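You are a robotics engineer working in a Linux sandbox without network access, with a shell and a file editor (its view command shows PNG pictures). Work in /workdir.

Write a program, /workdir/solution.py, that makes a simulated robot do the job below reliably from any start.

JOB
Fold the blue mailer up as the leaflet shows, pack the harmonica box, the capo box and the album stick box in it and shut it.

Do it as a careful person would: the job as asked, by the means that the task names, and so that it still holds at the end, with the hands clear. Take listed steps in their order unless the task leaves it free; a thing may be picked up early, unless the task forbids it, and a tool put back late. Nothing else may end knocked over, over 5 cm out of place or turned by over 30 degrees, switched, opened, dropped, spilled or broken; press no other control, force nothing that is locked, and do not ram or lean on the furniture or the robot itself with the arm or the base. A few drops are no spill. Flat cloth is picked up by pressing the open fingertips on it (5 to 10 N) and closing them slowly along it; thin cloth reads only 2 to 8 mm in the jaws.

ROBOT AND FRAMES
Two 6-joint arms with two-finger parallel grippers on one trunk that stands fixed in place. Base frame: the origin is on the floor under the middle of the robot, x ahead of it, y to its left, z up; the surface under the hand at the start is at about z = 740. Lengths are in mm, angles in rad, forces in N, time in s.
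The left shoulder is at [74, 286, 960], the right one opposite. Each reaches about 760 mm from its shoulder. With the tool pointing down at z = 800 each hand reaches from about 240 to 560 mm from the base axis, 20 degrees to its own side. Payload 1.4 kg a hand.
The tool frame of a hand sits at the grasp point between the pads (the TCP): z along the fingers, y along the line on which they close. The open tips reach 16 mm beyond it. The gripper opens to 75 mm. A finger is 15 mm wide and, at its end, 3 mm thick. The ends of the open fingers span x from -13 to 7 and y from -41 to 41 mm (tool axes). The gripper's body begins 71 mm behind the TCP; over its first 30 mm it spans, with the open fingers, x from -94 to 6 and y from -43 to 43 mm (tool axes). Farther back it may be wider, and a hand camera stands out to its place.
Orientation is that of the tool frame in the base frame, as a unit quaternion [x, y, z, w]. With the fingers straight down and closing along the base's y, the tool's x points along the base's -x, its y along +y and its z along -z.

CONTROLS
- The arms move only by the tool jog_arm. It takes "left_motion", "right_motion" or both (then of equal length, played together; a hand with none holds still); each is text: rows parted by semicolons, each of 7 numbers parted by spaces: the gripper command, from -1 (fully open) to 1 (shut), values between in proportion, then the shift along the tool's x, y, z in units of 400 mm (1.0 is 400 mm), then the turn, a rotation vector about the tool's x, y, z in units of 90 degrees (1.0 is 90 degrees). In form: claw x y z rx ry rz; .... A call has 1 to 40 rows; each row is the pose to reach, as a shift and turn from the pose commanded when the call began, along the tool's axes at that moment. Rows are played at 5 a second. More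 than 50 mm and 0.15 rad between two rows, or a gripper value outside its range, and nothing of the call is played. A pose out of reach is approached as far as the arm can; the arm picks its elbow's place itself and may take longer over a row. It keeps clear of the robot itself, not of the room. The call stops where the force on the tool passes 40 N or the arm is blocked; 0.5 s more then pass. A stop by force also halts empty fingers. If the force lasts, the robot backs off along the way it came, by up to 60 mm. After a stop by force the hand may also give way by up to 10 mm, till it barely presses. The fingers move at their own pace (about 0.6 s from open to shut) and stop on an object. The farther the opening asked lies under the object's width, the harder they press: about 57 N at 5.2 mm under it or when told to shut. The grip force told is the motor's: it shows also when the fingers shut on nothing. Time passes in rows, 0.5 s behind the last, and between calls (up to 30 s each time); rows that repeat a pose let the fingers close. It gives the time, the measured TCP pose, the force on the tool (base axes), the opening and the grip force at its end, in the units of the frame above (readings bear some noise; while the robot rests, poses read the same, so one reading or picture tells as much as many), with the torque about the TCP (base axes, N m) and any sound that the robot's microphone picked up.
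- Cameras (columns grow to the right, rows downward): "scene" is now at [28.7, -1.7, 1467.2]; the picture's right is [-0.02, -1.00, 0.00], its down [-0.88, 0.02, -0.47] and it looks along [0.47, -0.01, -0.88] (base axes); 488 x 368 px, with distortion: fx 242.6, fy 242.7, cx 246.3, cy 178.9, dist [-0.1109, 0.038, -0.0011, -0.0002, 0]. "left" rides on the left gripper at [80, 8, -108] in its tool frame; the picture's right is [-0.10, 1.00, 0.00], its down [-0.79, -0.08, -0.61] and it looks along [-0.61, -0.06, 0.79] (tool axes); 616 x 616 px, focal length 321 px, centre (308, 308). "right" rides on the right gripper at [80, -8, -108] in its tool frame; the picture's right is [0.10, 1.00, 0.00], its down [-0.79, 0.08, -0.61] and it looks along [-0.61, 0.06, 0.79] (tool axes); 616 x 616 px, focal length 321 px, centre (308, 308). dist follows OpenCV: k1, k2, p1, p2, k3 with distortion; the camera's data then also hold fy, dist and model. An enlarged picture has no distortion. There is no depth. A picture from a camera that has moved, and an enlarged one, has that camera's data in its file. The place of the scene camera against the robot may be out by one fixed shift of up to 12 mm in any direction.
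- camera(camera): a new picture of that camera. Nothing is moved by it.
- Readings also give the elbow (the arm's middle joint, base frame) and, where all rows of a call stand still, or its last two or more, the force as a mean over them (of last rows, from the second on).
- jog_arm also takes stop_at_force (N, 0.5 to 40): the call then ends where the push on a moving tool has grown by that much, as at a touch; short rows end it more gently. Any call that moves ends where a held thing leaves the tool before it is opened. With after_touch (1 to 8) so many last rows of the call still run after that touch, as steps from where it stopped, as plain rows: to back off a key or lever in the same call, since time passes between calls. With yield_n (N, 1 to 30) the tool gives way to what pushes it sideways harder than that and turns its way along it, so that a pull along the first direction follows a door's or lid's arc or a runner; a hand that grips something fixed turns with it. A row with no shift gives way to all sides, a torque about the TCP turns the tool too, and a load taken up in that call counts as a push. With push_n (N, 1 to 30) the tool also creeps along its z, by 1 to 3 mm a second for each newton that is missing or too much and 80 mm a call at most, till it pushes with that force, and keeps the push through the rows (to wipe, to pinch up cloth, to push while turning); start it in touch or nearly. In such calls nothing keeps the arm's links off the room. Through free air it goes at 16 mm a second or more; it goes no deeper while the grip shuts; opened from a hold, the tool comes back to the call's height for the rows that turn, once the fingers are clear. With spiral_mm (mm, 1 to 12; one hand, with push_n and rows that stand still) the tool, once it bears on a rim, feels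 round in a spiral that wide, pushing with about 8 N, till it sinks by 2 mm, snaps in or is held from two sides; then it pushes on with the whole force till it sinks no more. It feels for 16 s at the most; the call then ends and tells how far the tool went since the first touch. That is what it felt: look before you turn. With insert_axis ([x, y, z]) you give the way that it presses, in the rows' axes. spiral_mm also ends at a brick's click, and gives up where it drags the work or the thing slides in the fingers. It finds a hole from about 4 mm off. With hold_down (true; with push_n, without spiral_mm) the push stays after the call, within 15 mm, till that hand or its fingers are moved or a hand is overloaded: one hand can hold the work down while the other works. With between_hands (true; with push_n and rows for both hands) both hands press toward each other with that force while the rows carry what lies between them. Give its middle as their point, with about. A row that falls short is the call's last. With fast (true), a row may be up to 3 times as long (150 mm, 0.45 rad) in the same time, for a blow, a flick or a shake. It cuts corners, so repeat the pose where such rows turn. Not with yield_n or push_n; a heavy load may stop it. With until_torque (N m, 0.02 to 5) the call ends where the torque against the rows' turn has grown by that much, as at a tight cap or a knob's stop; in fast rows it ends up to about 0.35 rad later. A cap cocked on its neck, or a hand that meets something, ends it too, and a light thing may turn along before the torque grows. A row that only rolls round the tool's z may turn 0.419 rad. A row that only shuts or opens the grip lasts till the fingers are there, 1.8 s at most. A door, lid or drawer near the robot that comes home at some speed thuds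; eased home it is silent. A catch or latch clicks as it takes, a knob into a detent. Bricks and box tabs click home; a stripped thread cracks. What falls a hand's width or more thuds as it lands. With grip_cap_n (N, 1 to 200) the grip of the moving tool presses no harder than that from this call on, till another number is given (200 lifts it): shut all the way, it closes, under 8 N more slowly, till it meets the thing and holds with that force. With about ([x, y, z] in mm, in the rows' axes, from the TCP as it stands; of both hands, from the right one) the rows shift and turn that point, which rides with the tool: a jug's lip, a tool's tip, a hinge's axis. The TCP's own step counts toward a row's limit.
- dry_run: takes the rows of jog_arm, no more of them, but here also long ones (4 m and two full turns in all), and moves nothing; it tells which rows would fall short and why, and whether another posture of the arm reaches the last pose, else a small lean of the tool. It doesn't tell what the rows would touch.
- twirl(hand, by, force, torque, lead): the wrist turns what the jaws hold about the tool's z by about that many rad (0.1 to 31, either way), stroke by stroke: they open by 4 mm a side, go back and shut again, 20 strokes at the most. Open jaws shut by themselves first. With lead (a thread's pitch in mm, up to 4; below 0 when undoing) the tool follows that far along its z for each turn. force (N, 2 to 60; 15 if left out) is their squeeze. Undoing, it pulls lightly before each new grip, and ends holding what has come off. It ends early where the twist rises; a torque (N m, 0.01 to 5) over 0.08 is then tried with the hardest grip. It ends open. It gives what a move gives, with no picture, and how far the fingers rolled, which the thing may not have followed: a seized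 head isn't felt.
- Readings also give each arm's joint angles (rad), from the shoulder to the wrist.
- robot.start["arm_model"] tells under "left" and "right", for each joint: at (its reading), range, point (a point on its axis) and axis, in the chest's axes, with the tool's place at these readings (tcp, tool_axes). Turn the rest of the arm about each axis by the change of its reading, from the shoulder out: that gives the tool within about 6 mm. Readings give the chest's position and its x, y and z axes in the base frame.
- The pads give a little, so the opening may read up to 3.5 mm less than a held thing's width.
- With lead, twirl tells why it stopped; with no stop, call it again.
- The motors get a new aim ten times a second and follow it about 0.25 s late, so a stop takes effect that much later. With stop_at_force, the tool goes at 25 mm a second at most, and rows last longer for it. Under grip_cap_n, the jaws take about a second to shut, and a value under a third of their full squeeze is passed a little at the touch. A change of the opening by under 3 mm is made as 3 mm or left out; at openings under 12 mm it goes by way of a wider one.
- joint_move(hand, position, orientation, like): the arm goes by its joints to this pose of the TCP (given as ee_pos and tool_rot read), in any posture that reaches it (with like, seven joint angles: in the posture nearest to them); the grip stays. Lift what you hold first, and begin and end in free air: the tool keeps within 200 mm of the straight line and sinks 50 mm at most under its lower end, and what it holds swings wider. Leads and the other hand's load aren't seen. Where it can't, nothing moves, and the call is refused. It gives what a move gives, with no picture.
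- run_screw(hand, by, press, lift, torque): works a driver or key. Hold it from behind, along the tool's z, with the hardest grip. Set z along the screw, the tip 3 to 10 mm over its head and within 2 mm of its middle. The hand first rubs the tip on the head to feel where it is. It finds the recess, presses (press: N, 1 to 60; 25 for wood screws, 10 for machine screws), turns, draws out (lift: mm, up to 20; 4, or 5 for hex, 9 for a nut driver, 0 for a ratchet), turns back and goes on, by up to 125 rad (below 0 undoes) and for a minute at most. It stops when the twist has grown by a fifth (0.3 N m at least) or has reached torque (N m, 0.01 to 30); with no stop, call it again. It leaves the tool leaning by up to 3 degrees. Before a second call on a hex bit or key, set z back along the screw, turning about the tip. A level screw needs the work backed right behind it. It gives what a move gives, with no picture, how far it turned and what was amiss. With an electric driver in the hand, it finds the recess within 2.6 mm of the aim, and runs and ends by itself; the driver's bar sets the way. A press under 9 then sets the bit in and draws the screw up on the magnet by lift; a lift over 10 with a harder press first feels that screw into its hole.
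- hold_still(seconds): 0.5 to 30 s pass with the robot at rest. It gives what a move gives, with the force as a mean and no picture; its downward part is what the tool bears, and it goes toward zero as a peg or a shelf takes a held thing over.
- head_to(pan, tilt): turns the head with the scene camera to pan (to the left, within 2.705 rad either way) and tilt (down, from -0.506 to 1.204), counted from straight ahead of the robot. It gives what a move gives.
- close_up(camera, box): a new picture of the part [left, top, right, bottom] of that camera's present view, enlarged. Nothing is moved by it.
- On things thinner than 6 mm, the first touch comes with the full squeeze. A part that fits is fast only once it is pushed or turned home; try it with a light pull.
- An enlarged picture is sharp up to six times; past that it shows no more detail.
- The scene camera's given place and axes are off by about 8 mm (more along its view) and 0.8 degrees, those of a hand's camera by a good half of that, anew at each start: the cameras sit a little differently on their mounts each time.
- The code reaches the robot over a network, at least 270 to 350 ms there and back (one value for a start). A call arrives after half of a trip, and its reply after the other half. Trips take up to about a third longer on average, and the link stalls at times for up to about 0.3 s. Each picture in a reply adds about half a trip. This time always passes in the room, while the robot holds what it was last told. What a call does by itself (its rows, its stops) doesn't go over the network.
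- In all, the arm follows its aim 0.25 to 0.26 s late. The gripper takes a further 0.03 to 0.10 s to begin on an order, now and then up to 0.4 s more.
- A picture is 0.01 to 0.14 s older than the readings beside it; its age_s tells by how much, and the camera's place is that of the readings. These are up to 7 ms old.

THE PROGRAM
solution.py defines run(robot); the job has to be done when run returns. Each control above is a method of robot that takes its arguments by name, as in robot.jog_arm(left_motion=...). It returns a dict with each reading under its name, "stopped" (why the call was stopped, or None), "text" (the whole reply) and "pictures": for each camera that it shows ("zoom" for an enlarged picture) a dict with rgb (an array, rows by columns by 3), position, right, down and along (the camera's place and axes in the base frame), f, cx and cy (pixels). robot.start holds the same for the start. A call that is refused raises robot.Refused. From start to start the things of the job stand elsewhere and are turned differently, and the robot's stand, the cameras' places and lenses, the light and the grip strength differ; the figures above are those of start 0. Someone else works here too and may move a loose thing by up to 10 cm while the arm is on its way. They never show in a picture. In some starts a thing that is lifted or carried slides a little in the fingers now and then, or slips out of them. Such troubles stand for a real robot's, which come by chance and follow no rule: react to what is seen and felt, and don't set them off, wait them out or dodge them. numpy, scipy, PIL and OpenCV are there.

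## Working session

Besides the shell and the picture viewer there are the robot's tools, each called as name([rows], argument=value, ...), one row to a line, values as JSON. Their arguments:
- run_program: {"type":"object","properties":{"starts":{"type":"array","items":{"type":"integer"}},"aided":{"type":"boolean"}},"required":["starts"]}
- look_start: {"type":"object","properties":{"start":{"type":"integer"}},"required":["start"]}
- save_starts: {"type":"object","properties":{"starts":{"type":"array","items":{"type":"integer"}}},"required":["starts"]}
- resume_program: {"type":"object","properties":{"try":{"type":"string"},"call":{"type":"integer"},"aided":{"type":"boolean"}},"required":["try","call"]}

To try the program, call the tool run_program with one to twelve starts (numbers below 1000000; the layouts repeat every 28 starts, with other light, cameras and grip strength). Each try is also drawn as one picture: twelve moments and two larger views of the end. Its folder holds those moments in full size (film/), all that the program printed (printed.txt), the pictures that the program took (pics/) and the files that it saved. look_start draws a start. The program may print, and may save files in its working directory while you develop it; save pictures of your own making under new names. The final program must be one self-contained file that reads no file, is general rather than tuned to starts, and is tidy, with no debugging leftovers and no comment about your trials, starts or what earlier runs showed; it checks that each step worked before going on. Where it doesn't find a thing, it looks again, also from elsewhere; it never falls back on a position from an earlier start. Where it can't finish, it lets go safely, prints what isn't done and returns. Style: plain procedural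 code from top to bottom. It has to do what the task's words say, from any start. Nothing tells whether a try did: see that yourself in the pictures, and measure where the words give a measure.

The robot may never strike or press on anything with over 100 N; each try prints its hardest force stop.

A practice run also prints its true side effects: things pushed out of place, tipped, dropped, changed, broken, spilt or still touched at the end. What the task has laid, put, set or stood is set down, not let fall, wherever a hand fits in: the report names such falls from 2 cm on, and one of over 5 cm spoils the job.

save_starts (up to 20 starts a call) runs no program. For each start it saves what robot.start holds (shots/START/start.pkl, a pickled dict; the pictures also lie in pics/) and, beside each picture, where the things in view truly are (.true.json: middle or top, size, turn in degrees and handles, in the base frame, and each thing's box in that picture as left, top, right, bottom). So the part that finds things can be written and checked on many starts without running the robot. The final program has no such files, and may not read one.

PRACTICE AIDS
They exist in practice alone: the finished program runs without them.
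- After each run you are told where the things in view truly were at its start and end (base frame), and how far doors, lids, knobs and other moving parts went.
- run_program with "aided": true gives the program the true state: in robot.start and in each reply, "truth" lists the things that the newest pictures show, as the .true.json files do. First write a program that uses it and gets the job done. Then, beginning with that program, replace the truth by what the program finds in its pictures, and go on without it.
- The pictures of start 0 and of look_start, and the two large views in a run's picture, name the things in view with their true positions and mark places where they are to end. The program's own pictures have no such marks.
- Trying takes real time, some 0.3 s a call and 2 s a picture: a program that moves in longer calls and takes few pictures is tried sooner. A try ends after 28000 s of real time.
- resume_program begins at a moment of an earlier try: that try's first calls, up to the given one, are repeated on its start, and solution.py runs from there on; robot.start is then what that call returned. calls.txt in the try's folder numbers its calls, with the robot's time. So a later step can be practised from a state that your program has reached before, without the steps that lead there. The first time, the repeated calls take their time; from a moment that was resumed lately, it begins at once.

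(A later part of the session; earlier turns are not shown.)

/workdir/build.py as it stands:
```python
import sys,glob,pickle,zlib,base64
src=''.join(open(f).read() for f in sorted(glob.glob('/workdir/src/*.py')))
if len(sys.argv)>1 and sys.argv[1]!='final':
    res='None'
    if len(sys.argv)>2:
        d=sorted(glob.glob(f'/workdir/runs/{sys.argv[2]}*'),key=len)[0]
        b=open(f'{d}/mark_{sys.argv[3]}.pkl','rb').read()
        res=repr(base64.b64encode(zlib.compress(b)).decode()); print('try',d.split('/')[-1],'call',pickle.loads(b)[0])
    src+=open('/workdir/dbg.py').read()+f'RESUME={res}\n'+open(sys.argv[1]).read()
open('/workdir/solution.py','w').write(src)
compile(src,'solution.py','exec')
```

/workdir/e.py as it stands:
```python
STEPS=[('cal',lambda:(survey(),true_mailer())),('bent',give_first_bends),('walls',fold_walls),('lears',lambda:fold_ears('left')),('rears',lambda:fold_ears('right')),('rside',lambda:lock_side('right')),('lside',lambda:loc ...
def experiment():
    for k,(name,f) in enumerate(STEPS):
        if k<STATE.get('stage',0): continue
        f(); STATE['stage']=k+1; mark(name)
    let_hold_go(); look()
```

```bash
cd /workdir && cat src/d_fold.py
```

```text
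# ---------------------------------------------------------------- first bends

# Panels that get a first bend, so that a finger fits under them: free edge, way out, camera side, span, roll.
FLIPS = {
    "front": ((50, -131.8), -90, 180, 70, 43),
    "left inner": ((-253.3, 0), 180, -90, 68, 46),
    "left wing": ((-155, 198), 180, -90, 61, 46),
    "right inner": ((253.3, 0), 0, -90, 68, 46),
}
SLIDE_SPOTS = np.array([(u, v, CARD) for u, v in (
    (-160, -35), (-160, 35), (-70, 0), (0, 0), (70, 0), (160, -35), (160, 35), (-70, 100), (70, 100), (-65, 200), (65, 200))])


def rolled(name, pitch, angle, grip=0.0, newtons=0.0, shift=0.0):
    """One fingertip on a flat panel near its crease and the other at its free edge, rolled up about the first."""
    edge, out, camera, span, _ = FLIPS[name]
    outward = np.array([cos(out), sin(out), 0])
    middle = [*edge, CARD] + outward * (shift - span) + (outward * cos(angle) + UP * sin(angle)) * span / 2
    return at(middle, (camera, np.sign(sin(out - camera)) * angle, pitch), grip, force=-newtons * UP)


def ways_to_loosen(poses, name):
    """For each hand and pitch, what a first bend leaves to spare at these poses."""
    edge, out, _, span, top = FLIPS[name]
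    table = on_table(poses, [(edge[0] + 5 * cos(out), edge[1] + 5 * sin(out), 0)])
    return {(hand, pitch): np.minimum(table, reach_to_spare(poses, **{hand: [
        raised(rolled(name, pitch, 0, span), 60), rolled(name, pitch, 0, span, 20), rolled(name, pitch, top, span, 20)]}))
        for pitch in (0, 10, 20, 30) for hand in HANDS}


def loosen(name, shift):
    """Pinch a flat panel between its free edge and its face and roll the hand, so that it keeps a bend.

    The hand aims `shift` mm outward; gives the shift that the jaws' opening then calls for.
    """
    spares = ways_to_loosen(STATE["mailer"][None], name)
    hand, pitch = max(spares, key=lambda way: min(spares[way][0], 25) - 0.3 * way[1])
    _, out, camera, span, top = FLIPS[name]
    wide, tight, angle = min(span + 10, OPEN), span - 15.0, -3.6
    STATE[hand]["presses with"] = TIP + [0, np.sign(sin(out - camera)) * span / 2, 0]
    bear_down(20, 60, **{hand: rolled(name, pitch, angle, wide, 0, shift)})
    move(**{hand: (None, None, tight)}, rest=8, grip_cap_n=11)
    short = span - opening(hand)
    if short < 6:
        for angle in (20, top):
            move(**{hand: rolled(name, pitch, angle, tight, 20, shift)}, step=2)
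            if opening(hand) < span - 12:
                break
        angle = max(angle - 31, 0)
        move(**{hand: rolled(name, pitch, angle, tight, 20, shift)}, step=4)
        STATE["folds"][name] = 14
    move(**{hand: rolled(name, pitch, angle, wide, 0, shift)}, rest=4, grip_cap_n=200)
    STATE[hand]["presses with"] = TIP
    rise(hand, height=60)
    park(hand)
    return shift + (3 if short > 13 else np.clip(-short / 3, -1.5, 1.5))


# ---------------------------------------------------------------- front and back walls

def under_wing(u, z, angle=0.0):
    """The left hand's lower finger under the lid's left wing, with the back wall at this angle."""
    push = (0.5, 0, min(angle, 30) / 20) if angle else (0, 0, 0)
    return swung(at((u, 199, z), (-90, 60, 12), 40, 1, push), "back", angle)


def behind_lid(angle, newtons=0.0, out=0.0):
    """The left hand's shut fingertips on the outside of the lid, with the back wall at this angle.

    They go down toward the lid's crease as the ears begin to rub, or the lid would bend instead.
    """
    normal = np.array([0, -sin(angle), cos(angle)])
    lean = -90, np.interp(angle, [95, 150], [55, 45]), np.interp(angle, [55, 85, 150], [15, 0, -20])
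    spot = arc("back", np.interp(angle, [60, 120], [-82, -45]) - out, np.interp(angle, [100, 135], [135, 90]), angle)
    return at(spot - 5 * normal, lean, force=newtons * normal)


def beside_lid(angle, grip=0.0):
    return at(arc("back", -185, 135, angle) + [0, 0, 25], (-90, 38, 12), grip, 1)


def on_floor():
    return at((35, 0, CARD), (225, -48, 0), force=-15 * UP)


def on_outer_wall():
    return at((148, -40, CARD), (-75, -42, 12), force=-20 * UP)


def spare_to_lift_back_wall(poses):
    return reach_to_spare(poses, right=[on_floor(), raised(on_floor(), 90)],
                          left=[under_wing(-180, 5), under_wing(-98, 2, 60), behind_lid(10, 0, 90), behind_lid(92)])


def lift_back_wall(top):
    """Lift the lid by its left wing and push on from behind, till the back wall keeps half its bend."""
    go_to(left=beside_lid(12, 40))
    bear_down(15, right=on_floor())
    if fold("back") < 15:
        move(left=under_wing(-180, 7))
        settle("left")
        move(left=[under_wing(-175, 3), under_wing(-122, 3)], step=12)
        follow(2, left=[under_wing(np.interp(angle, [8, 24], [-116, -98]), 2, angle) for angle in np.linspace(8, 60, 7)])
        call("hold_still", seconds=3)
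        move(left=[raised(under_wing(u, 2, angle), 0) for u, angle in ((-105, 45), (-115, 30), (-125, 22), (-195, 22))])
        STATE["folds"].update({"back": 24, "left wing": 23})
        look("back")
    if fold("back") > 15:
        push_back_wall(top, 3)
    rise("right", height=50)
    park(*HANDS)


def push_back_wall(top, seconds):
    """Come in behind the lid from the left, push the back wall to this angle and let it spring back."""
    start, rest = fold("back"), 0.66 * top - 9
    low = max(start - 14, 6)
    move(left=[behind_lid(low, 0, 90), behind_lid(low)], step=15)
    for most, angles in ((3, np.arange(start, min(top, 130) - 5, 12)), (3 + 6 * (top > 130), [*np.arange(132, top - 2, 6), top, top])):
        follow(most, left=[behind_lid(angle, np.interp(angle, [start, start + 25, 120, 150], [0.5, 1.5, 2, 5])) for angle in angles])
    call("hold_still", seconds=seconds)
    move(left=[*(behind_lid(angle, (angle - rest) / 30) for angle in np.linspace(top - 15, rest, 4)),
               behind_lid(rest - 14), behind_lid(rest - 14, 0, 90), beside_lid(rest - 8)], step=15)
    STATE["folds"]["back"] = rest


def spare_for_back_wall(poses):
    return reach_to_spare(poses, right=[on_outer_wall()], left=[
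        beside_lid(38), behind_lid(32, 0, 90), behind_lid(32), behind_lid(100), behind_lid(150, 5), behind_lid(76, 0, 90)])


def raise_back_wall(top):
    """Fold the back wall far over, so that it springs back to upright."""
    go_to(left=beside_lid(fold("back") - 8))
    bear_down(20, 70, right=on_outer_wall())
    push_back_wall(top, 8)
    rise("right", height=60)
    park(*HANDS)


def at_side(hand, u, z, tilt, pitch, grip, force=(0, 0, 0), v=12):
    """The outer finger at a side of the mailer."""
    return at((u, v, z), (-90, -tilt, pitch), grip, -1, force, SIDE_OF[hand])


def spare_for_inner_wall(poses, hand):
    return reach_to_spare(poses, **{hand: [at_side(hand, u, z, 52, 8, 40, v=-4) for u, z in ((275, 70), (262, 5), (235, 5))]})


def slip_under_inner_wall(hand, v):
    go_to(**{hand: at_side(hand, 275, 70, 52, 8, 40, v=v)})
    move(**{hand: at_side(hand, 262, 8, 52, 8, 40, v=v)})
    settle(hand)
    move(**{hand: [at_side(hand, u, 5, 52, 8, 40, v=v) for u in (262, 236)]}, step=10)


def carry_by_side(goal):
    """Move the mailer by a loosened inner wall."""
    hand = max(HANDS, key=lambda h: min(spare_for_inner_wall(np.array([STATE["mailer"], goal]), h).min(), 10) + SIDE_OF[h])
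    slip_under_inner_wall(hand, 0)
    move(**{hand: at((183.2 + 52 * cos(34), 0, 1.4 + 52 * sin(34)), (-90, -52, 8), 20, mirror=SIDE_OF[hand])})
    if pinch(hand, 20):
        carry(hand, goal)
    move(**{hand: (None, None, 30.0)}, rest=3, grip_cap_n=200)
    move(**{hand: [at_side(hand, 256, 44, 52, 8, 30, v=0), at_side(hand, 268, 80, 52, 8, 30, v=0)]})
    park(hand)


def under_front_wall(point, angle=0.0, newtons=0.0):
    return at(point, (-8, np.interp(angle, [50, 110], [30, 55]), 32), np.interp(angle, [60, 110], [45, 28]), 1,
              newtons * np.array([0, sin(angle), cos(angle)]))


def before_front_wall(angle, newtons=0.0, radius=None):
    """The right hand's lower finger on the outside of the front wall."""
    return under_front_wall(arc("front", 52, radius or np.interp(angle, [0, 30, 100], [63, 58, 54]), angle), angle, newtons)


def spare_for_front_wall(poses):
    left = [at(point, (180, 0, 28)) for point in ((-110, -40, 130), (-40, 17, CARD))]
    right = [at((72, -140, 100), (0, 10, 32), 45, 1), under_front_wall((52, -140, 5)), before_front_wall(76, 0, 98), before_front_wall(140)]
    return reach_to_spare(poses, left=left, right=right)


def raise_front_wall(top):
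    """With the left hand holding the floor down, fold the front wall far over."""
    lean, start = (180, 0, 28), fold("front")
    go_to(left=at((-110, -40, 130), lean))
    move(left=at((-40, 0, 100), lean), rest=0)
    bear_down(22, 60, left=at((-40, 17, CARD), lean))
    go_to(right=at((72, -140, 100), (0, 10, 32), 45, 1))
    if start < 35:
        move(right=under_front_wall((52, -140, 7)))
        settle("right")
        move(right=[under_front_wall((52, v, 5)) for v in (-140, -122)], step=8)
    else:
        move(right=[before_front_wall(start - 20, 0, 100), before_front_wall(start - 20)], step=15)
    angles = np.r_[np.arange(max(start - 2, 12), top - 4, 12), top, top]
    follow(right=[before_front_wall(angle, min((angle - start + 14) / 14, 4)) for angle in angles])
    call("hold_still", seconds=8)
    move(right=[before_front_wall(125, 2), before_front_wall(110, 1), before_front_wall(90), before_front_wall(76),
                before_front_wall(76, 0, 98), at((150, -100, 100), (0, 10, 40)), at((220, -80, 100), (0, 10, 40))])
    move(left=[at(point, lean) for point in ((-40, 17, CARD), (-45, 0, 60), (-60, -15, 110), (-170, -40, 130))])
    park(*HANDS)
    STATE["folds"]["front"] = 82


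# ---------------------------------------------------------------- holding the mailer by its front wall

def on_front_wall(hand, angle, radius, grip):
    return at(arc("front", -55, radius, angle), (180, angle - 90, 28), grip, mirror=-SIDE_OF[hand])


def spare_for_hold(poses, hand):
    return reach_to_spare(poses, **{hand: [on_front_wall(hand, 84, 135, 40), on_front_wall(hand, 91, 42, 0)]})


def press_down(hand):
    move(**{hand: (None, None, None, -10 * UP)})


def take_hold(hand):
    """Grip the front wall, stand it upright and hold the mailer down by it."""
    for _ in range(3):
        look()
        angle = fold("front")
        go_to(**{hand: on_front_wall(hand, angle, 135, 40)})
        move(**{hand: on_front_wall(hand, angle, 100, 40)})
        settle(hand, within=2)
        move(**{hand: on_front_wall(hand, angle, 42, 40)}, step=20)
        settle(hand, within=1.5)
        if pinch(hand, 200):
            move(**{hand: on_front_wall(hand, 91, 42, 0)})
            STATE["folds"]["front"], STATE["holder"] = 90, hand
            return press_down(hand)
        move(**{hand: on_front_wall(hand, angle, 135, 40)})
        park(hand)
    raise Trouble("the front wall could not be gripped")


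def let_hold_go():
    hand = STATE.pop("holder", None)
    if hand:
        move(**{hand: (None, None, None, np.zeros(3))}, rest=0)
        move(**{hand: (None, None, 36.0)}, rest=3)
        move(**{hand: [on_front_wall(hand, 88, 105, 36), on_front_wall(hand, 80, 140, 36)]}, rest=0)
        park(hand)


def hold_for(worker, need, liked):
    """Have the other hand hold the mailer where this one has the room that it needs."""
    hand = other(worker)
    park(worker)
    if STATE.get("holder") != hand:
        let_hold_go()
        take_hold(hand)
    look()
    goal = choose_pose([need, lambda poses: spare_for_hold(poses, hand)], liked)[0]
    if (goal != STATE["mailer"]).any():
        carry(hand, goal)
        press_down(hand)
        look()


# ---------------------------------------------------------------- ears and sides

def on_ear(hand, end, angle, radius=46, newtons=0.0, lift=0):
    """The shut fingertips on the outside of an ear, near its foot so that its wall does not give way instead."""
    side, way, name = SIDE_OF[hand], -1 if end == "front" else 1, f"{hand} {end} ear"
    lean = (-90, -np.interp(angle, [20, 90, 140], [45, 55, 54]),
            np.interp(angle, [0, 40, 90, 140], [20, 32, 39, 46] if way > 0 else [18, 22, 22, 18]))
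    spot = [side * (100 + radius), way * 76, -np.interp(angle, [20, 90], [8, 3])]
    u, v, z = folded(name, spot, {**STATE["folds"], name: angle})
    return at((side * u, v, max(z, 10) + lift), lean, force=newtons * np.array([-sin(angle), -way * cos(angle), 0]), mirror=side)


def spare_for_ears(poses, hand):
    return reach_to_spare(poses, **{hand: [on_ear(hand, end, *stage) for end in ("front", "back")
                                           for stage in ((-8, 85, 0, 50), (-12, 60), (60,), (140,))]})


def fold_ear(hand, end, top):
    start = fold(f"{hand} {end} ear")
    go_to(**{hand: on_ear(hand, end, start - 8, 85, 0, 50)})
    move(**{hand: [on_ear(hand, end, start - 10, 75, 0, 6), on_ear(hand, end, start - 17, 48)]})
    settle(hand)
    angles = np.r_[np.arange(start + 5, top - 5, 14), top, top]
    follow(4, **{hand: [on_ear(hand, end, angle, 46, min((angle - start) / 10, 3)) for angle in angles]})
    call("hold_still", seconds=7)
    move(**{hand: [*(on_ear(hand, end, *stage) for stage in ((110, 45, 2), (90,), (70,), (55, 52, 0, 10))),
                   at((190, 0, 70), (-90, -52, 20), mirror=SIDE_OF[hand])]})
    park(hand)
    STATE["folds"][f"{hand} {end} ear"] = 85


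def behind_wing(u, angle, newtons=0.0):
    return at(folded("lid", (u, 196, -4), {"back": angle}), (-90, -55, 18), force=(0, -newtons, 0))


def right_back_wall():
    """Draw the back wall upright by the lid's right wing; handling leaves it leaning back."""
    start = min(fold("back"), 86) - 12
    go_to(right=behind_wing(215, 95))
    move(right=[behind_wing(195, start), behind_wing(132, start)])
    follow(3, right=[behind_wing(132, angle, newtons) for angle, newtons in ((start + 10, 0.2), (88, 0.4), (95, 0.6), (98, 0.6))])
    call("hold_still", seconds=4)
    move(right=behind_wing(132, 80), step=4)
    move(right=[behind_wing(132, 74), behind_wing(195, 74), behind_wing(205, 100)])
    park("right")
    STATE["folds"]["back"] = 87


def lifting_side(hand, angle, newtons=0.0):
    u, _, z = arc("right outer", 0, 131, angle)
    return at_side(hand, u, z, 52, np.interp(angle, [10, 70], [8, 35]), 40, newtons * np.array([-sin(angle), 0, cos(angle)]),
                   np.interp(angle, [10, 70], [-8, -20]))


def spare_for_side(poses, hand):
    way = [lifting_side(hand, 56), lifting_side(hand, 108), at_side(hand, 215, 62, 55, 27, 55), at_side(hand, 106, 15, 0, 42, 14)]
    if hand == "right":
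        way += [behind_wing(215, 95), behind_wing(195, 70), behind_wing(132, 70)]
    return np.minimum(spare_for_inner_wall(poses, hand), reach_to_spare(poses, **{hand: way}))


def raise_side(hand):
    """Lift a side by its inner wall till the outer wall has passed upright."""
    slip_under_inner_wall(hand, -8)
    move(**{hand: [lifting_side(hand, angle, min(angle / 30, 1.2)) for angle in (14, 28, 42, 56, 70, 84, 96, 108)]}, step=12)
    call("hold_still", seconds=3)
    move(**{hand: [*(lifting_side(hand, angle) for angle in (90, 70, 58)), at_side(hand, 215, 115, 52, 27, 40, v=-15),
                   at_side(hand, 250, 90, 55, 27, 55)]})
    park(hand)
    STATE["folds"][hand + " outer"] = 55


def insist(hand, waypoint, **options):
    """Make a move, and once more if it is cut short."""
    return move(**{hand: waypoint}, **options) or move(**{hand: waypoint}, **options)


def roll_side(hand):
    """Roll the inner wall over between the jaws and press it home with the palm; True if its tabs click."""
    go_to(**{hand: at_side(hand, 250, 90, 55, 27, 55)})
    move(**{hand: at_side(hand, 215, 62, 55, 27, 55)}, rest=0)
    move(**{hand: [at_side(hand, u, 62, 55, 30, 55, (-newtons, 0, 0)) for u, newtons in ((170, 0), (150, 1), (130, 1.5), (116, 2), (108, 2))]},
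         step=12)
    follow(4, **{hand: [at_side(hand, 107, z, tilt, pitch, grip, (-1.5, 0, -1))
                        for z, tilt, pitch, grip in ((60, 42, 33, 58), (56, 30, 36, 58), (48, 24, 40, 58), (38, 24, 42, 58), (30, 24, 42, 56))]})
    STATE["clicks"] = 0
    for z, tilt, grip in ((29, 20, 44), (28, 15, 34), (26, 11, 27), (24, 6, 19), (22, 1, 14)):
        insist(hand, at_side(hand, 106, z, tilt, 42, grip), rest=3, step=3)
    STATE[hand]["presses with"] = PALM
    for z, newtons, grip in ((17, 6, 13), (16, 15, 13), (15.5, 24, 13), (15.5, 24, 0), (15.5, 24, 15), (15.5, 24, 9), (15.5, 24, 13),
                             (15.5, 24, 0), (15.5, 24, 17), (15.5, 24, 11)):
        if STATE["clicks"] < 2:
            insist(hand, at_side(hand, 106, z, 0, 42, grip, (0, 0.3 * newtons, -newtons)), step=5, rest=10)
    insist(hand, at_side(hand, 106, 22, 0, 42, 16), rest=4)
    STATE[hand]["presses with"] = TIP
    move(**{hand: at_side(hand, 122, 30, 0, 42, 45)})
    rise(hand, height=70)
    move(**{hand: at_side(hand, 220, 110, 0, 25, 60)}, rest=0)
    park(hand)
    return STATE["clicks"] >= 2
```

```bash
cd /workdir && cat dbg.py src/ab_card.py src/bb_look.py
```

```text
# ======== practice only
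import pickle, base64, zlib, traceback, time
np.set_printoptions(precision=1, suppress=True, linewidth=220)
DBG = {'n': 0, 'out': [], 'truth': {}, 'log': [], 'views': []}
_call = call
def say(*a):
    DBG['out'].append(f"[{DBG['n']}] " + ' '.join(('%.1f' % x if isinstance(x, (float, np.floating)) else str(x)) for x in a))
def call(name, **kw):
    r = _call(name, **kw); DBG['n'] += 1
    if r.get('truth'): DBG['truth'] = {t['name']: t for t in r['truth']}
    for l in r['text'].split('\n'):
        if not l.startswith(('left_', 'right_', 'chest', 'head', 'clock', 'taken', 'left joints', 'right joints','stops so far')) and name not in ('close_up', 'camera'): say('  >>', l[:200])
    if r.get('stopped'): say('  >> STOP', r['stopped'])
    DBG['log'].append((DBG['n'], name, {h: (joints(h), STATE[h]['sent'], STATE[h]['goal'], opening(h)) for h in HANDS if h in STATE}, r.get('truth'), np.array(STATE.get('mailer',0)), {h: np.array(STATE['reading'].get(h+'_mean force',STATE['reading'][h+'_ft_force'])) for h in HANDS}))
    return r
_scene_view, _hand_view = scene_view, hand_view
def keep(v):
    ok, b = cv2.imencode('.png', v['rgb'])
    DBG['views'].append(dict({k: x for k, x in v.items() if k != 'rgb'}, png=b, n=DBG['n'], truth=dict(DBG['truth']), mailer=np.array(STATE.get('mailer', 0)), folds=dict(STATE.get('folds', {})), arms={h: (true_chain(h, joints(h)), opening(h)) for h in HANDS}))
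    return v
def scene_view(points=None): return keep(_scene_view(points))
def hand_view(hand): return keep(_hand_view(hand))
def local(p):
    x, y, yaw = STATE['mailer']; return (np.asarray(p, float) - [x, y, TABLE]) @ turn(UP, yaw)
def true_mailer():
    T = DBG['truth']
    if 'blue mailer' not in T: return None
    b = T['blue mailer']; m = np.array([b['centre'][0], b['centre'][1], b['yaw']])
    if 'true0' not in STATE: STATE['true0'] = (m, np.array(STATE['mailer']))
    t0, m0 = STATE['true0']
    d = turn(UP, m0[2] - t0[2])[:2, :2] @ (m[:2] - t0[:2])
    return np.r_[m0[:2] + d, m0[2] + m[2] - t0[2]]
def ang(only=None):
    T = DBG['truth']; s = ' '.join(f"{k}={t['now']:.0f}" for k, t in sorted((''.join(w[0] for w in n[12:].split()), t) for n, t in T.items() if 'now' in t) if abs(t['now']) > 0.5 and (only is None or k in only))
    m = true_mailer()
    if m is not None:
        b = T['blue mailer']; d = np.r_[local([m[0], m[1], 0])[:2], m[2] - STATE['mailer'][2]]
        if np.abs(d).max() > 1.4 or b['tilt']: s += f" | off {d.round().astype(int)} tilt {b['tilt']} z{b['centre'][2]:.0f}"
    return s
def tip(h):
    p, R = pose(h); return local(p + R @ TIP)
def rp(h, *tag):
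    p, R = pose(h); pa, Ra = aim(h); r = STATE['reading']
    F = np.array(r.get(h + '_mean force', r[h + '_ft_force'])) @ turn(UP, STATE['mailer'][2])
    m = STATE.pop('miss', 0)
    say(*tag, h[0], 'tip', tip(h), 'err', local(p + R @ TIP) - local(pa + Ra @ TIP), 'F', F.round().astype(int), f"op {opening(h):.0f}", ('MISS %.0f' % m) if m > 1 else '', '|', ang())
def mark(name):
    st = {k: v for k, v in STATE.items() if k not in ('robot', 'reading')}
    st['scene'] = {k: v for k, v in st['scene'].items() if k != 'rgb'}
    pickle.dump((DBG['n'], st), open(f'mark_{name}.pkl', 'wb')); say('MARK', name)
def snap(u=0, v=0, z=30, r=130):
    return scene_view(place([[u + a * r, v + b * r * .7, z] for a in (-1, 1) for b in (-1, 1)]))
def run(robot):
    try:
        if RESUME:
            DBG['n'], st = pickle.loads(zlib.decompress(base64.b64decode(RESUME)))
            STATE.clear(); STATE.update(st); STATE.update(robot=robot, reading=robot.start)
            for h in HANDS: STATE[h].setdefault('usual',np.array([STATE[h]['play'],STATE[h]['bias']])); STATE[h].setdefault('presses with',TIP)
            call('hold_still', seconds=0.5)
        else:
            begin(robot)
        experiment()
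    except BaseException:
        say(traceback.format_exc()); print(traceback.format_exc()[-600:])
    finally:
        open('out.txt', 'w').write('\n'.join(DBG['out']) + '\n')
        pickle.dump((DBG['log'], DBG['views']), open('log.pkl', 'wb'))
def ftip(h,f):
    p,R=pose(h); return local(p+R@(TIP+[0,f*(opening(h)/2+1),0]))
def upd():
    m=true_mailer()
    if m is not None: STATE['mailer']=m
def now(n): return DBG['truth'].get('blue mailer '+n,{}).get('now',-99)
_rise=rise
def rise(*hands,**k):
    if STATE.get('verbose'):
        for h in hands: rp(h,'before rise')
    _rise(*hands,**k)

_lack=lack
def lack(h):
    l=_lack(h)
    if STATE.get('verbose'):
        say('   ',h[0],'tip',tip(h).round().astype(int),'lack',(l@turn(UP,STATE['mailer'][2])).round().astype(int),'ff',STATE[h]['force']@turn(UP,STATE['mailer'][2]),'op %.0f'%opening(h),ang(STATE['verbose']) if h==STATE.get('vh',h) else '')
    return l
FN={'front wall':'front','back wall':'back','lid':'lid','tuck flap':'flap'}
for _s in ('left','right'):
    FN.update({f'{_s} front ear':f'{_s} front ear',f'{_s} back ear':f'{_s} back ear',f'{_s} outer wall':f'{_s} outer',f'{_s} wall top':f'{_s} top',f'{_s} inner wall':f'{_s} inner',f'{_s} lid wing':f'{_s} wing'})
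_call2=call
def call(name,**kw):
    r=_call2(name,**kw)
    for t in r.get('truth') or []:
        if 'now' in t and t['name'][12:] in FN: STATE.setdefault('seen',{})[FN[t['name'][12:]]]=t['now']
    return r
def upd():
    m=true_mailer()
    if m is not None: STATE['mailer']=m
    STATE['folds']=dict(STATE.get('seen',{}))
def need(ok,what):
    if not ok: raise Trouble(what)
def ang(only=None):
    T = DBG['truth']; s = ' '.join(f"{k}={t['now']:.0f}" for k, t in sorted((''.join(w[0] for w in n[12:].split()), t) for n, t in T.items() if 'now' in t) if (abs(t['now']) > 2.5 if only is None else k in only))
    m = true_mailer()
    if m is not None:
        b = T['blue mailer']; d = np.r_[local([m[0], m[1], 0])[:2], m[2] - STATE['mailer'][2]]
        if np.abs(d).max() > 1.9 or b['tilt']: s += f" | off {d.round().astype(int)} tilt {b['tilt']}"
    return s

_look,_fit=look,fit_mailer
def short(n): return ''.join(w[0] for w in n.split()) if ' ' in n else n
def fit_mailer(view,ranges,slack):
    q=_fit(view,ranges,slack); m=true_mailer(); seen=STATE.get('seen',{})
    DBG['views'][-1].update(ranges=ranges,fit=(np.array(STATE['mailer']),dict(STATE['folds']),q),seen=dict(seen),true=m,joints2={h:joints(h) for h in HANDS})
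    M=STATE['mailer']
    say('look q=%.1f (%.0f,%.0f,%.0f)'%(q,M[0],M[1],M[2]+90),'err',(M-m) if m is not None else '?',' '.join('%s=%.0f%+.0f'%(short(k),seen.get(k,0),fold(k)-seen.get(k,0)) for k in ranges))
    return q
def traced(name,marks=False):
    f=globals()[name]
    def g(*a,**k):
        if marks: mark(f"{name}_{DBG['n']}")
        say('==',name,*[x for x in a if not callable(x) and np.size(x)<4],'t=%.0f'%STATE['reading']['clock'])
        r=f(*a,**k); m=STATE.pop('miss',0)
        say('  end',name,r if r is not None else '','MISS %.0f'%m if m>2 else '',ang()); return r
    globals()[name]=g
for _n in ('slide_flat','loosen','lift_back_wall','raise_back_wall','carry_by_side','raise_front_wall','take_hold','fold_ear','right_back_wall','raise_side','roll_side','carry','fold_wing','fold_flap','shut_lid','pick_box','place_box'):
    if _n in globals(): traced(_n)


# ---------------------------------------------------------------- the mailer

CARD = 2.8


def card_panels():
    """Each panel's parent, a point on its crease, the way out from it and its outline on the flat blank."""
    panels = {
        "floor": (None, None, None, [(-103.3, -59), (103.3, -59), (103.3, 59), (-103.3, 59)]),
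        "front": ("floor", (0, -59), (0, -1), [(-100.5, -131.8), (100.5, -131.8), (100.5, -59), (-100.5, -59)]),
        "back": ("floor", (0, 59), (0, 1), [(-100.5, 59), (100.5, 59), (100.5, 131.8), (-100.5, 131.8)]),
        "lid": ("back", (0, 131.8), (0, 1), [(-92.3, 131.8), (92.3, 131.8), (92.3, 245.5), (-92.3, 245.5)]),
        "flap": ("lid", (0, 245.5), (0, 1), [(-87.2, 245.5), (87.2, 245.5), (87.2, 289), (81, 304.5), (65, 310.9),
                                             (-65, 310.9), (-81, 304.5), (-87.2, 289)]),
    }
    for side, s in SIDE_OF.items():
        def mirrored(outline, t=1):
            return [(s * u, t * v) for u, v in outline][::s * t]

        ear = [(100, 62), (151, 62), (154.4, 66), (154.4, 114.2), (130, 127.9), (100, 130)]
        wing = [(92.1, 133.5), (110, 137.8), (125.8, 146.5), (135.9, 155.2), (145.6, 166.6), (155, 181.6), (155, 215.7),
                (92.1, 238.4)]
        panels.update({
            side + " front ear": ("front", (s * 100, -95), (s, 0), mirrored(ear, -1)),
            side + " back ear": ("back", (s * 100, 95), (s, 0), mirrored(ear)),
            side + " outer": ("floor", (s * 103.3, 0), (s, 0),
                              mirrored([(103.3, -60.2), (176.4, -60.2), (176.4, 60.2), (103.3, 60.2)])),
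            side + " top": (side + " outer", (s * 176.4, 0), (s, 0),
                            mirrored([(176.4, -56.3), (183.2, -56), (183.2, 56), (176.4, 56.3)])),
            side + " inner": (side + " top", (s * 183.2, 0), (s, 0),
                              mirrored([(183.2, -56), (253.3, -53), (253.3, 53), (183.2, 56)])),
            side + " wing": ("lid", (s * 92.1, 190), (s, 0), mirrored(wing)),
        })
    return panels


PANELS = card_panels()


def folded(name, points, folds):
    """Where points (u, v, height over the mid-plane) of a panel of the flat blank lie with these folds made."""
    points = np.asarray(points, float)
    while name != "floor":
        parent, crease, out, _ = PANELS[name]
        crease = np.array([*crease, 0.0])
        points = (points - crease) @ turn([out[1], -out[0], 0], folds.get(name, 0.0)).T + crease
        name = parent
    return points + CARD / 2 * UP


# ---------------------------------------------------------------- seeing how far the mailer is folded

def cut_edges(name):
    """For each edge of a panel's outline, whether it is cut and not a crease."""
    outline = np.array(PANELS[name][3], float)
    cut = np.ones(len(outline), bool)
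    for other, (parent, crease, out, _) in PANELS.items():
        if parent is not None and name in (parent, other):
            on = np.abs((outline - crease) @ out) < 2.8
            cut &= ~(on & np.roll(on, -1))
    return cut


CUT = {name: cut_edges(name) for name in PANELS}
FACES = {name: np.array([[(u, v, h) for u, v in panel[3]] for h in (-CARD / 2, CARD / 2)]) for name, panel in PANELS.items()}


def fold(name):
    return STATE["folds"].get(name, 0.0)


def tucked_in(name):
    """Whether a panel has gone inside others."""
    if name.endswith("ear"):
        return fold(name.split()[0] + " top") > 80
    return (name.endswith("wing") or name == "flap") and fold("lid") > 80


def corners():
    """The corners of all panels in the mailer's frame."""
    return np.vstack([folded(name, FACES[name][0], STATE["folds"]) for name in PANELS])


def fixed_point(pixels):
    return np.round(np.clip(pixels - 0.5, -2000, 2000) * 16).astype(np.int32)


def paint(view):
    """How blue the picture would be with the mailer at its pose and folds."""
    drawn = []
    for name in PANELS:
        if not tucked_in(name):
            faces = place(folded(name, FACES[name], STATE["folds"]))
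            far = np.linalg.norm(faces.mean(1) - view["at"], axis=1)
            drawn.append((far[0] + 500 * (faces[..., 2].max() < TABLE + 8), name, faces, far.argmin()))
    image = np.zeros(view["rgb"].shape[:2], np.uint8)
    for _, name, faces, near in sorted(drawn, key=lambda entry: -entry[0]):
        pixels = fixed_point(project(view, faces.reshape(-1, 3))).reshape(2, -1, 2)
        for k, cut in enumerate(CUT[name]):
            quad = pixels[[0, 0, 1, 1], np.array([k, k + 1, k + 1, k]) % len(CUT[name])]
            cv2.fillConvexPoly(image, quad, 30 if cut else 255, cv2.LINE_AA, 4)
        cv2.fillConvexPoly(image, pixels[near], 255, cv2.LINE_AA, 4)
    return image.astype(np.float32) / 255


def arm_balls(hand):
    """Centres and radii of balls that cover an arm from its shoulder to the fingertips."""
    p, tool, points, directions = true_chain(hand, joints(hand))
    wrist, half = p + tool @ WRIST, opening(hand) / 2
    rods = [(points[1], points[2], 50), (points[2], points[3], 58), (points[3], wrist, 40),
            (wrist, wrist - SIDE_OF[hand] * 70 * directions[4], 40), (wrist, p + tool @ [-44, 0, -100], 36)]
    parts = [([0, 0, -128], [80, 0, -128], 10), ([92, -8, -125], [92, 8, -125], 23)]
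    for s in (-1, 1):
        tip = [1, s * (half + 1), 12]
        parts += [(tip, [0, s * (half + 14), -62], 9), (tip, [-70, s * (half + 12), -62], 9),
                  ([-22, s * (half + 8), -36], [-30, s * (half + 10), -62], 18), ([-6, s * 38, -79], [-84, s * 38, -79], 22)]
    rods += [(p + tool @ a, p + tool @ b, radius) for a, b, radius in parts]
    balls = np.array([(*(a + (b - a) * share), radius) for a, b, radius in rods
                      for share in np.linspace(0, 1, 2 + int(1.5 * np.linalg.norm(b - a) / radius))])
    return balls[:, :3], balls[:, 3]


def clear_of_arms(view):
    """1 where the picture shows no arm, else 0."""
    mask = np.ones(view["rgb"].shape[:2], np.float32)
    for hand in HANDS:
        centres, radii = arm_balls(hand)
        depths = (centres - view["at"]) @ view["axes"][:, 2]
        for pixel, radius, depth in zip(fixed_point(project(view, centres)), radii, depths):
            if depth > 40:
                cv2.circle(mask, pixel.tolist(), int(16 * (radius + 7) * view["f"] / depth), 0, -1, shift=4)
    return mask


def card_in(view):
    """How much like the blue card each pixel of a scene picture is, and where that can be trusted."""
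    size, (low, high) = view["rgb"].shape[1::-1], STATE["tones"]
    rays = np.dstack([*np.meshgrid(*((np.arange(n) + 0.5 - view[c]) / view["f"] for n, c in zip(size, ("cx", "cy")))),
                      np.ones(size[::-1])])
    pixels = project(STATE["scene"], view["at"] + rays.reshape(-1, 3) @ view["axes"].T).reshape(*size[::-1], 2)
    behind = cv2.remap(STATE["behind"], pixels.astype(np.float32) - 0.5, None, cv2.INTER_LINEAR, borderValue=1)
    low = np.maximum(low, behind + 0.03)
    likeness = np.clip((blueness(view["rgb"]) - low) / np.maximum(high - low, 0.05), 0, 1)
    return likeness.astype(np.float32), clear_of_arms(view) * (high - low > 0.06)


def fit_mailer(view, ranges, slack):
    """Fit the pose and the folds named in `ranges` to a picture; gives the mismatch in mm along the outline.

    Each range is (lowest, highest) angle to be tried; `slack` is how many mm the pose may be off.
    """
    seen, weight = card_in(view)
    scale = view["f"] / np.linalg.norm(place([0, 0, 0]) - view["at"])
    expected = np.r_[STATE["mailer"], [fold(name) for name in ranges]]
    spread = np.r_[slack, slack, slack / 2, [(high - low) / 2 for low, high in ranges.values()]]

    def gaps(values, blur):
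        STATE["mailer"] = values[:3]
        STATE["folds"].update(zip(ranges, values[3:]))
        picture = cv2.GaussianBlur((paint(view) - seen) * weight, (0, 0), blur * scale)[::2, ::2].ravel() / scale
        return np.r_[picture, (values - expected) / spread]

    def refine(values, blurs):
        for blur in blurs:
            steps = np.diag(np.r_[0.7, 0.7, 0.4, np.ones(len(ranges))])
            slopes = np.array([(gaps(values + d, blur) - gaps(values - d, blur)) / (2 * d.sum()) for d in steps])
            values = values - np.linalg.solve(slopes @ slopes.T, slopes @ gaps(values, blur))
        return values

    def scan(values, blur):
        for k, (low, high) in enumerate(ranges.values(), 3):
            trials = np.tile(values, (2 + int((high - low) / 3), 1))
            trials[:, k] = np.linspace(low, high, len(trials))
            values = min([values, *trials], key=lambda trial: (gaps(trial, blur) ** 2).sum())
        return values

    values = refine(scan(expected, 3), (max(slack / 3, 3), max(slack / 5, 2.5), 2))
    gaps(refine(scan(values, 1.5), (1.5, 1, 1)), 1)
    model = paint(view)
    rim = cv2.morphologyEx(model, cv2.MORPH_GRADIENT, np.ones((3, 3))) * weight
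    wrong = cv2.erode((np.abs(model - seen) > 0.6) * weight, np.ones((3, 3)))
    return 2 * wrong.sum() / (rim.sum() + 1) / scale


def search_mailer(view):
    """Set the mailer's pose to where its shape best covers the blue, within 13 cm and 30 degrees."""
    seen, weight = card_in(view)
    evidence, start = (2 * seen - 1) * weight, STATE["mailer"]
    for reach, step, twist in ((120, 30, 12), (20, 10, 5)):
        def cover(pose):
            STATE["mailer"] = pose
            return (paint(view) * evidence).sum()

        shifts = np.arange(-reach, reach + 1, step)
        start = max((start + (x, y, twist * k) for x in shifts for y in shifts for k in range(-2, 3)), key=cover)
    STATE["mailer"] = start


def loose(name):
    """Whether a fold has been begun and may still move."""
    if name in ("front", "back"):
        return fold(name) > 5 and min(fold(side + " top") for side in HANDS) < 80
    if name.split()[-1] in ("outer", "top", "inner"):
        return fold(name) > 5 and fold(name.split()[0] + " top") < 80
    return name == "lid" or fold(name) > 5 and not tucked_in(name)


def look(*doubtful):
    """See where the mailer is and how it is folded; the `doubtful` folds may lie anywhere up to a little past their aim."""
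    plays = {name: {"back": 22, "front": 16, "lid": 7}.get(name, 10) for name in PANELS if loose(name)}
    ranges = {name: (fold(name) - play, fold(name) + play) for name, play in plays.items()}
    ranges.update({name: (-5, fold(name) + 25) for name in doubtful})
    before = STATE["mailer"], dict(STATE["folds"])
    for margin in (35, 150, 150):
        STATE["mailer"], STATE["folds"] = before[0], dict(before[1])
        points = place(corners())
        view = scene_view(np.vstack([points + (x * margin, y * margin, 0) for x in (-1, 1) for y in (-1, 1)]))
        if margin > 50:
            search_mailer(view)
        if fit_mailer(view, ranges, 12) < 2.5:
            return
        park(*(hand for hand in HANDS if not STATE[hand]["force"].any()))
    raise Trouble("the mailer is not seen as it should be")
```

```bash
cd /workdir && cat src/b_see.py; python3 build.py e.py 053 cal
```

```text
# ---------------------------------------------------------------- cameras

# Free edges of the flat blank's right half, as runs of (u, v) with the card on their left.
BLANK_EDGES = [
    [(11, -131.8), (100.5, -131.8)],
    [(100.5, -130), (130, -127.7), (154.4, -114), (154.4, -66)],
    [(156, -60.2), (176.6, -60.2)],
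    [(176.6, -56.3), (253.3, -53), (253.3, -43)],
    [(253.3, -18), (253.3, 18)],
    [(253.3, 43), (253.3, 53), (176.6, 56.4)],
    [(176.6, 60.3), (156, 60.3)],
    [(154.4, 66), (154.4, 114.3), (130, 128.1), (115, 129.4)],
    [(125.8, 145.2), (135.9, 154.2), (145.6, 166.6), (155, 181.6), (155, 215.7), (92.3, 238.4)],
    [(87.2, 247), (87.2, 288)],
    [(64, 310.9), (0, 310.9)],
]
GRAIN, CORNER, CELLS = 4.0, np.array([-100.0, -800.0]), (300, 400)  # the grid on which the table is mapped
CAMERA_AT = {"left": np.array([80.0, 8.0, -108.0]), "right": np.array([80.0, -8.0, -108.0])}


def view_of(picture):
    """A camera as a dict with its place, its axes as columns, and its lens."""
    view = {key: picture[key] for key in ("rgb", "f", "cx", "cy", "fy", "dist") if key in picture}
    columns = np.column_stack([picture["right"], picture["down"], picture["along"]])
    view.update(at=np.array(picture["position"], float), axes=Rotation.from_matrix(columns).as_matrix())
    return view


def project(view, points):
    x, y, depth = ((np.atleast_2d(points) - view["at"]) @ view["axes"]).T
    depth = np.maximum(depth, 1e-3)
    x, y = x / depth, y / depth
    if "dist" in view:
        k1, k2, p1, p2, k3 = view["dist"]
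        r2 = x * x + y * y
        scale = 1 + k1 * r2 + k2 * r2 ** 2 + k3 * r2 ** 3
        x, y = (x * scale + 2 * p1 * x * y + p2 * (r2 + 2 * x * x),
                y * scale + p1 * (r2 + 2 * y * y) + 2 * p2 * x * y)
    return np.column_stack([view["cx"] + view["f"] * x, view["cy"] + view.get("fy", view["f"]) * y])


def nudged(view, change):
    return dict(view, at=view["at"] + change[:3], axes=spin(change[3:]) @ view["axes"])


def scene_view(points=None):
    """A picture of the scene camera, enlarged round these points if any are given."""
    if points is None:
        picture = call("camera", camera="scene")["pictures"]["scene"]
    else:
        pixels = project(STATE["scene"], points)
        low, high = pixels.min(0) - 4, pixels.max(0) + 4
        size = STATE["scene_size"]
        half = np.clip(((high - low) / size).max(), 1 / 6, 1) * size / 2
        middle = np.clip((low + high) / 2, half, size - half)
        box = np.round(np.r_[middle - half, middle + half]).astype(int)
        picture = call("close_up", camera="scene", box=box.tolist())["pictures"]["zoom"]
    return dict(view_of(picture), at=STATE["scene"]["at"], axes=STATE["scene"]["axes"])


def hand_camera(hand, q, errors=None):
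    """Place and axes of a hand's camera at these joint angles."""
    errors = STATE[hand]["errors"] if errors is None else errors
    p, tool = true_chain(hand, q, errors)[:2]
    at, looks = STATE[hand]["camera"]
    return p + tool @ (at + errors[12:15]), tool @ spin(errors[15:18]) @ looks


def hand_view(hand):
    view = view_of(call("camera", camera=hand)["pictures"][hand])
    view["at"], view["axes"] = hand_camera(hand, joints(hand))
    view["hand"], view["joints"], view["opening"] = hand, joints(hand), opening(hand)
    return view


def blueness(rgb):
    soft = cv2.GaussianBlur(rgb.astype(np.float32), (0, 0), 0.8)
    return (soft[..., 2] - soft[..., 0]) / (soft[..., 2] + soft[..., 0] + 12)


def from_above(view, image, height):
    """An image laid out on the table's grid at a level plane: rows along x and columns along y."""
    points = np.dstack([CORNER + GRAIN * np.indices(CELLS).transpose(1, 2, 0), np.full(CELLS, height)])
    pixels = project(view, points.reshape(-1, 3)).reshape(*CELLS, 2) - 0.5
    return cv2.remap(image, np.clip(pixels, -9, 9999).astype(np.float32), None, cv2.INTER_LINEAR)


def fill(image, corners, value):
    """Fill a polygon whose corners are given as (column, row)."""
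    cv2.fillPoly(image, [np.round(np.clip(corners, -2000, 2000) * 16).astype(np.int32)], value, shift=4)
    return image


def grown(mask, by):
    """A mask grown by so many pixels, or shrunk if `by` is below zero."""
    disc = cv2.getStructuringElement(cv2.MORPH_ELLIPSE, (2 * abs(by) + 1,) * 2)
    return (cv2.dilate if by > 0 else cv2.erode)(mask.astype(np.uint8), disc) > 0


def place(points):
    """From the mailer's frame to the room."""
    x, y, yaw = STATE["mailer"]
    return np.asarray(points, float) @ turn(UP, yaw).T + [x, y, TABLE]


def heading(directions):
    """Directions from the mailer's frame to the room."""
    return np.asarray(directions, float) @ turn(UP, STATE["mailer"][2]).T


def blank_outline():
    points, outward = [], []
    for run in BLANK_EDGES:
        for a, b in zip(np.array(run[:-1], float), np.array(run[1:], float)):
            along = unit(b - a)
            for distance in np.arange(2.5, np.linalg.norm(b - a) - 2.4, 4):
                u, v = a + distance * along
                points += [(u, v, CARD), (-u, v, CARD)]
                outward += [(along[1], -along[0], 0), (-along[1], -along[0], 0)]
    return np.array(points), np.array(outward)


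def blank_shape():
    half = np.array([(*point, CARD) for run in BLANK_EDGES for point in run])
    return np.vstack([half, half[::-1] * [-1, 1, 1]])


def find_blank(view):
    """Set the mailer's pose to where the blank's shape best covers the blue; gives the share covered."""
    blue = from_above(view, (blueness(view["rgb"]) > 0).astype(np.float32), TABLE + CARD)
    best = (-1, None)
    for yaw in np.arange(-180, 180, 3.0):
        stamp = fill(np.zeros((171, 171), np.float32), (blank_shape() @ turn(UP, yaw).T / GRAIN + 85)[:, 1::-1], 1.0)
        cover = cv2.filter2D(blue, -1, stamp / stamp.sum(), borderType=cv2.BORDER_CONSTANT)
        cell = np.unravel_index(cover.argmax(), CELLS)
        if cover[cell] > best[0]:
            best = (cover[cell], np.r_[CORNER + GRAIN * np.array(cell), yaw])
    STATE["mailer"] = best[1]
    return best[0]


def blue_edges(view, points, outward, maps, reach):
    """Near each outline point, the pixel where blue card gives way to the table."""
    pixels = project(view, points)
    along = project(view, points + 0.5 * np.cross(UP, outward)) - pixels
    normal = np.column_stack([along[:, 1], -along[:, 0]])
    normal /= np.linalg.norm(normal, axis=1)[:, None] + 1e-9
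    normal *= np.sign(((project(view, points + 0.5 * outward) - pixels) * normal).sum(1))[:, None]
    steps = np.arange(-reach - 4, reach + 4.01, 0.5)
    grid = pixels[:, None] + steps[None, :, None] * normal[:, None] - 0.5
    blue, red = (map_coordinates(m, [grid[..., 1], grid[..., 0]], order=1, cval=np.nan) for m in maps)
    border = (blue[:, :-16] > 0) & (blue[:, 16:] < -0.2) & (red[:, 16:] > np.maximum(1.5 * red[:, :-16], 40))
    slope = np.nan_to_num(blue[:, 7:-9] - blue[:, 9:-7])
    score = slope * border * (1 - 0.3 * np.abs(steps[8:-8]) / max(reach, 30))
    each, peak = np.arange(len(points)), np.clip(score.argmax(1), 1, score.shape[1] - 2)
    before, top, after = (slope[each, peak + i] for i in (-1, 0, 1))
    offset = steps[8:-8][peak] + 0.5 * np.clip(0.5 * (after - before) / np.maximum(2 * top - before - after, 1e-6), -1, 1)
    return pixels + offset[:, None] * normal, normal, score[each, peak] > 0.02


def camera_on_blank(view, reaches):
    """The camera's pose from the flat blank's outline, with the fit's weight matrix; None if it fails."""
    points, outward = blank_outline()
    points, outward = place(points), heading(outward)
    maps = blueness(view["rgb"]), cv2.GaussianBlur(view["rgb"][..., 0].astype(np.float32), (0, 0), 0.8)
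    for reach in reaches:
        found, normal, good = blue_edges(view, points, outward, maps, reach)
        if good.sum() < 50:
            return None

        def gaps(change):
            return ((project(nudged(view, change), points[good]) - found[good]) * normal[good]).sum(1)

        change = np.zeros(6)
        for k in range(6):
            gap = gaps(change)
            slopes = np.column_stack([(gaps(change + d) - gap) / d.sum() for d in np.diag([0.1] * 3 + [1e-4] * 3)])
            weight = 1 / (1 + (gap / max(0.7, reach / (3 + 2 * k))) ** 2)
            firmness = slopes.T @ (slopes * weight[:, None])
            change -= np.linalg.solve(firmness + reach * np.diag([0.01] * 3 + [10] * 3), slopes.T @ (weight * gap))
        gap = gaps(change)
        view = nudged(view, change)
    if (np.abs(gap) < 1.2).sum() < max(60, 0.75 * len(gap)):
        return None
    return dict(view, firmness=firmness)


def fit_arm(hand, sights):
    """Joint offsets, mounting error and camera error that explain the camera poses seen."""
    spread = np.r_[[0.02, 0.02, 0.02, 0.06, 0.03, 0.035], [15, 12, 6], [0.008, 0.008, 0.015], [5] * 3, [0.007] * 3]
    floor = np.diag([0.4] * 3 + [0.002] * 3) ** 2
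    whiten = [np.linalg.inv(np.linalg.cholesky(2 * np.linalg.inv(s["firmness"]) + floor)) for s in sights]

    def misfit(scaled):
        errors, rows = scaled * spread, [scaled]
        for sight, weight in zip(sights, whiten):
            at, looks = hand_camera(hand, sight["joints"], errors)
            rows.append(weight @ np.r_[at - sight["at"], spin_of(looks @ sight["axes"].T)])
        return np.concatenate(rows)

    fit = least_squares(misfit, STATE[hand]["errors"] / spread, loss="soft_l1", f_scale=2.0, max_nfev=30)
    STATE[hand]["errors"] = fit.x * spread
    return np.abs(fit.fun[18:]).reshape(-1, 6).max(1)


def calibrate_arm(hand):
    """Look at the flat blank from several sides and fit the arm's errors to the pictures."""
    side = 1 if hand == "right" else -1
    foot = STATE[hand]["point"][0]
    sights = []
    # tip place in the mailer's frame, lean outward and inward from the shoulder, roll
    for u, v, z, out, inward, roll in (
            (60, 40, 190, 0, 0, 0), (150, 40, 110, 10, 30, -60), (20, -10, 100, 35, 10, 0), (-30, 60, 120, 15, -25, 60),
            (60, 150, 110, 5, 0, -75), (130, 10, 90, -15, 35, 10), (40, 40, 130, 30, 20, 70), (80, 60, 90, 10, -20, -20),
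            (100, 0, 160, 10, 0, 30), (0, 100, 160, 25, 10, -30), (120, 100, 150, 20, 0, 0)):
        p = place([side * u, v, z])
        p[0] = max(p[0], 290)
        ahead = unit((p - foot) * [1, 1, 0])
        across = np.cross(UP, ahead)
        for extra in (0, 10, 20, 30, 40):
            tool = (turn(across, -out - extra) @ turn(ahead, side * inward) @ axes(-UP, across) @ turn(UP, side * roll))
            q, miss = solve(hand, p, tool, margin=0.15)
            if miss < 1:
                break
        if miss > 1 or not travel(**{hand: (q, 0.0)}, rest=4):
            continue
        note_lag(hand)
        sight = camera_on_blank(hand_view(hand), (45, 45, 25, 12, 6, 3, 3) if len(sights) < 3 else (25, 12, 6, 3, 3))
        if sight is not None:
            sights.append(sight)
            misfits = fit_arm(hand, sights)
        if len(sights) >= 10:
            break
    return len(sights) >= 5 and np.median(misfits) < 3.5 and (misfits > 7).sum() <= 1


def distances(mask):
    """For each cell of the table's grid, the mm to a mask on it; below zero within the mask."""
    outside, inside = (cv2.distanceTransform(part.astype(np.uint8), cv2.DIST_L2, 5) for part in (~mask, mask))
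    return GRAIN * (outside - inside)


def map_table(view):
    """Note the colours of wood and card, where the table is free and what else in the picture is bluish."""
    blue = blueness(view["rgb"])
    blank = fill(np.zeros(blue.shape, np.uint8), project(view, place(blank_shape())) - 0.5, 1) > 0
    around = grown(blank, 9) & ~grown(blank, 4)
    card, wood = np.median(blue[grown(blank, -3)]), np.percentile(blue[around], 35)
    STATE["tones"] = wood + (card - wood) * np.array([0.25, 0.65])
    STATE["behind"] = np.where(grown(blank, 3), wood, cv2.dilate(blue, np.ones((3, 3)))).astype(np.float32)

    logs = np.log(cv2.GaussianBlur(view["rgb"].astype(np.float32), (0, 0), 1) + 6)
    logs -= np.median(logs[around & (blue < STATE["tones"][0])], axis=0)
    shade = logs.mean(2)
    plain = (np.abs(logs - shade[..., None]).max(2) < 0.13) & (shade > -1)
    plain, blank = (from_above(view, mask.astype(np.float32), TABLE) > 0.5 for mask in (plain, grown(blank, 3)))
    middle = np.abs(CORNER[1] + GRAIN * np.arange(CELLS[1]) - 100) < 400
    share = (plain & ~blank & middle).sum(1) / np.maximum((~blank & middle).sum(1), 1)
    edge = np.argmax(np.convolve(share > 0.5, np.ones(8), "valid") == 8)
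    things = ~(plain | blank)
    things[:edge + 4] = False
    things = grown(grown(things, -4), 4)
    leaflet = things & (from_above(view, ((blue > STATE["tones"][0]) & (shade > -0.1)).astype(np.float32), TABLE) > 0.5)
    leaflet[:edge + 80] = False
    leaflet = grown(grown(np.maximum.accumulate(grown(leaflet, -1)), 14), -12)
    STATE.update(edge=CORNER[0] + GRAIN * edge, low=distances(things), tall=distances(leaflet))


def calibrate_scene():
    """Find the blank and set the scene camera's pose by its outline."""
    STATE["scene"] = view_of(call("camera", camera="scene")["pictures"]["scene"])
    STATE["scene_size"] = np.array(STATE["scene"]["rgb"].shape[1::-1], float)
    if find_blank(STATE["scene"]) < 0.6:
        return False
    outline = place(blank_outline()[0])
    view = camera_on_blank(scene_view(outline + 0.08 * (outline - outline.mean(0))), (14, 8, 4, 3, 3))
    if view is None:
        return False
    twist = np.degrees(spin_of(STATE["scene"]["axes"] @ view["axes"].T)[2])
    middle = place([0, 0, 0])
    STATE["scene"].update(at=middle + turn(UP, twist) @ (view["at"] - middle), axes=turn(UP, twist) @ view["axes"])
    STATE["mailer"][2] += twist
    map_table(STATE["scene"])
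    return True


def begin(robot):
    STATE.clear()
    STATE.update(robot=robot, reading=robot.start, folds={}, clicks=0)
    for hand in HANDS:
        set_up_arm(hand, robot.start)
        view = view_of(robot.start["pictures"][hand])
        p, tool = pose(hand)
        STATE[hand]["camera"] = (CAMERA_AT[hand], tool.T @ view["axes"])
        swing(hand, PARKED)


def survey():
    """Find the blank and calibrate the cameras and arms on it."""
    for _ in range(3):
        if not calibrate_scene():
            continue
        for hand in HANDS[::-1]:
            good = calibrate_arm(hand)
            move(**{hand: (aim(hand)[0] + 60 * UP,)}, rest=0)
            travel(**{hand: (PARKED, 0.0)})
            if not good:
                break
        else:
            return
    raise Trouble("the flat mailer was not found")
try 053_start0 call 48
```

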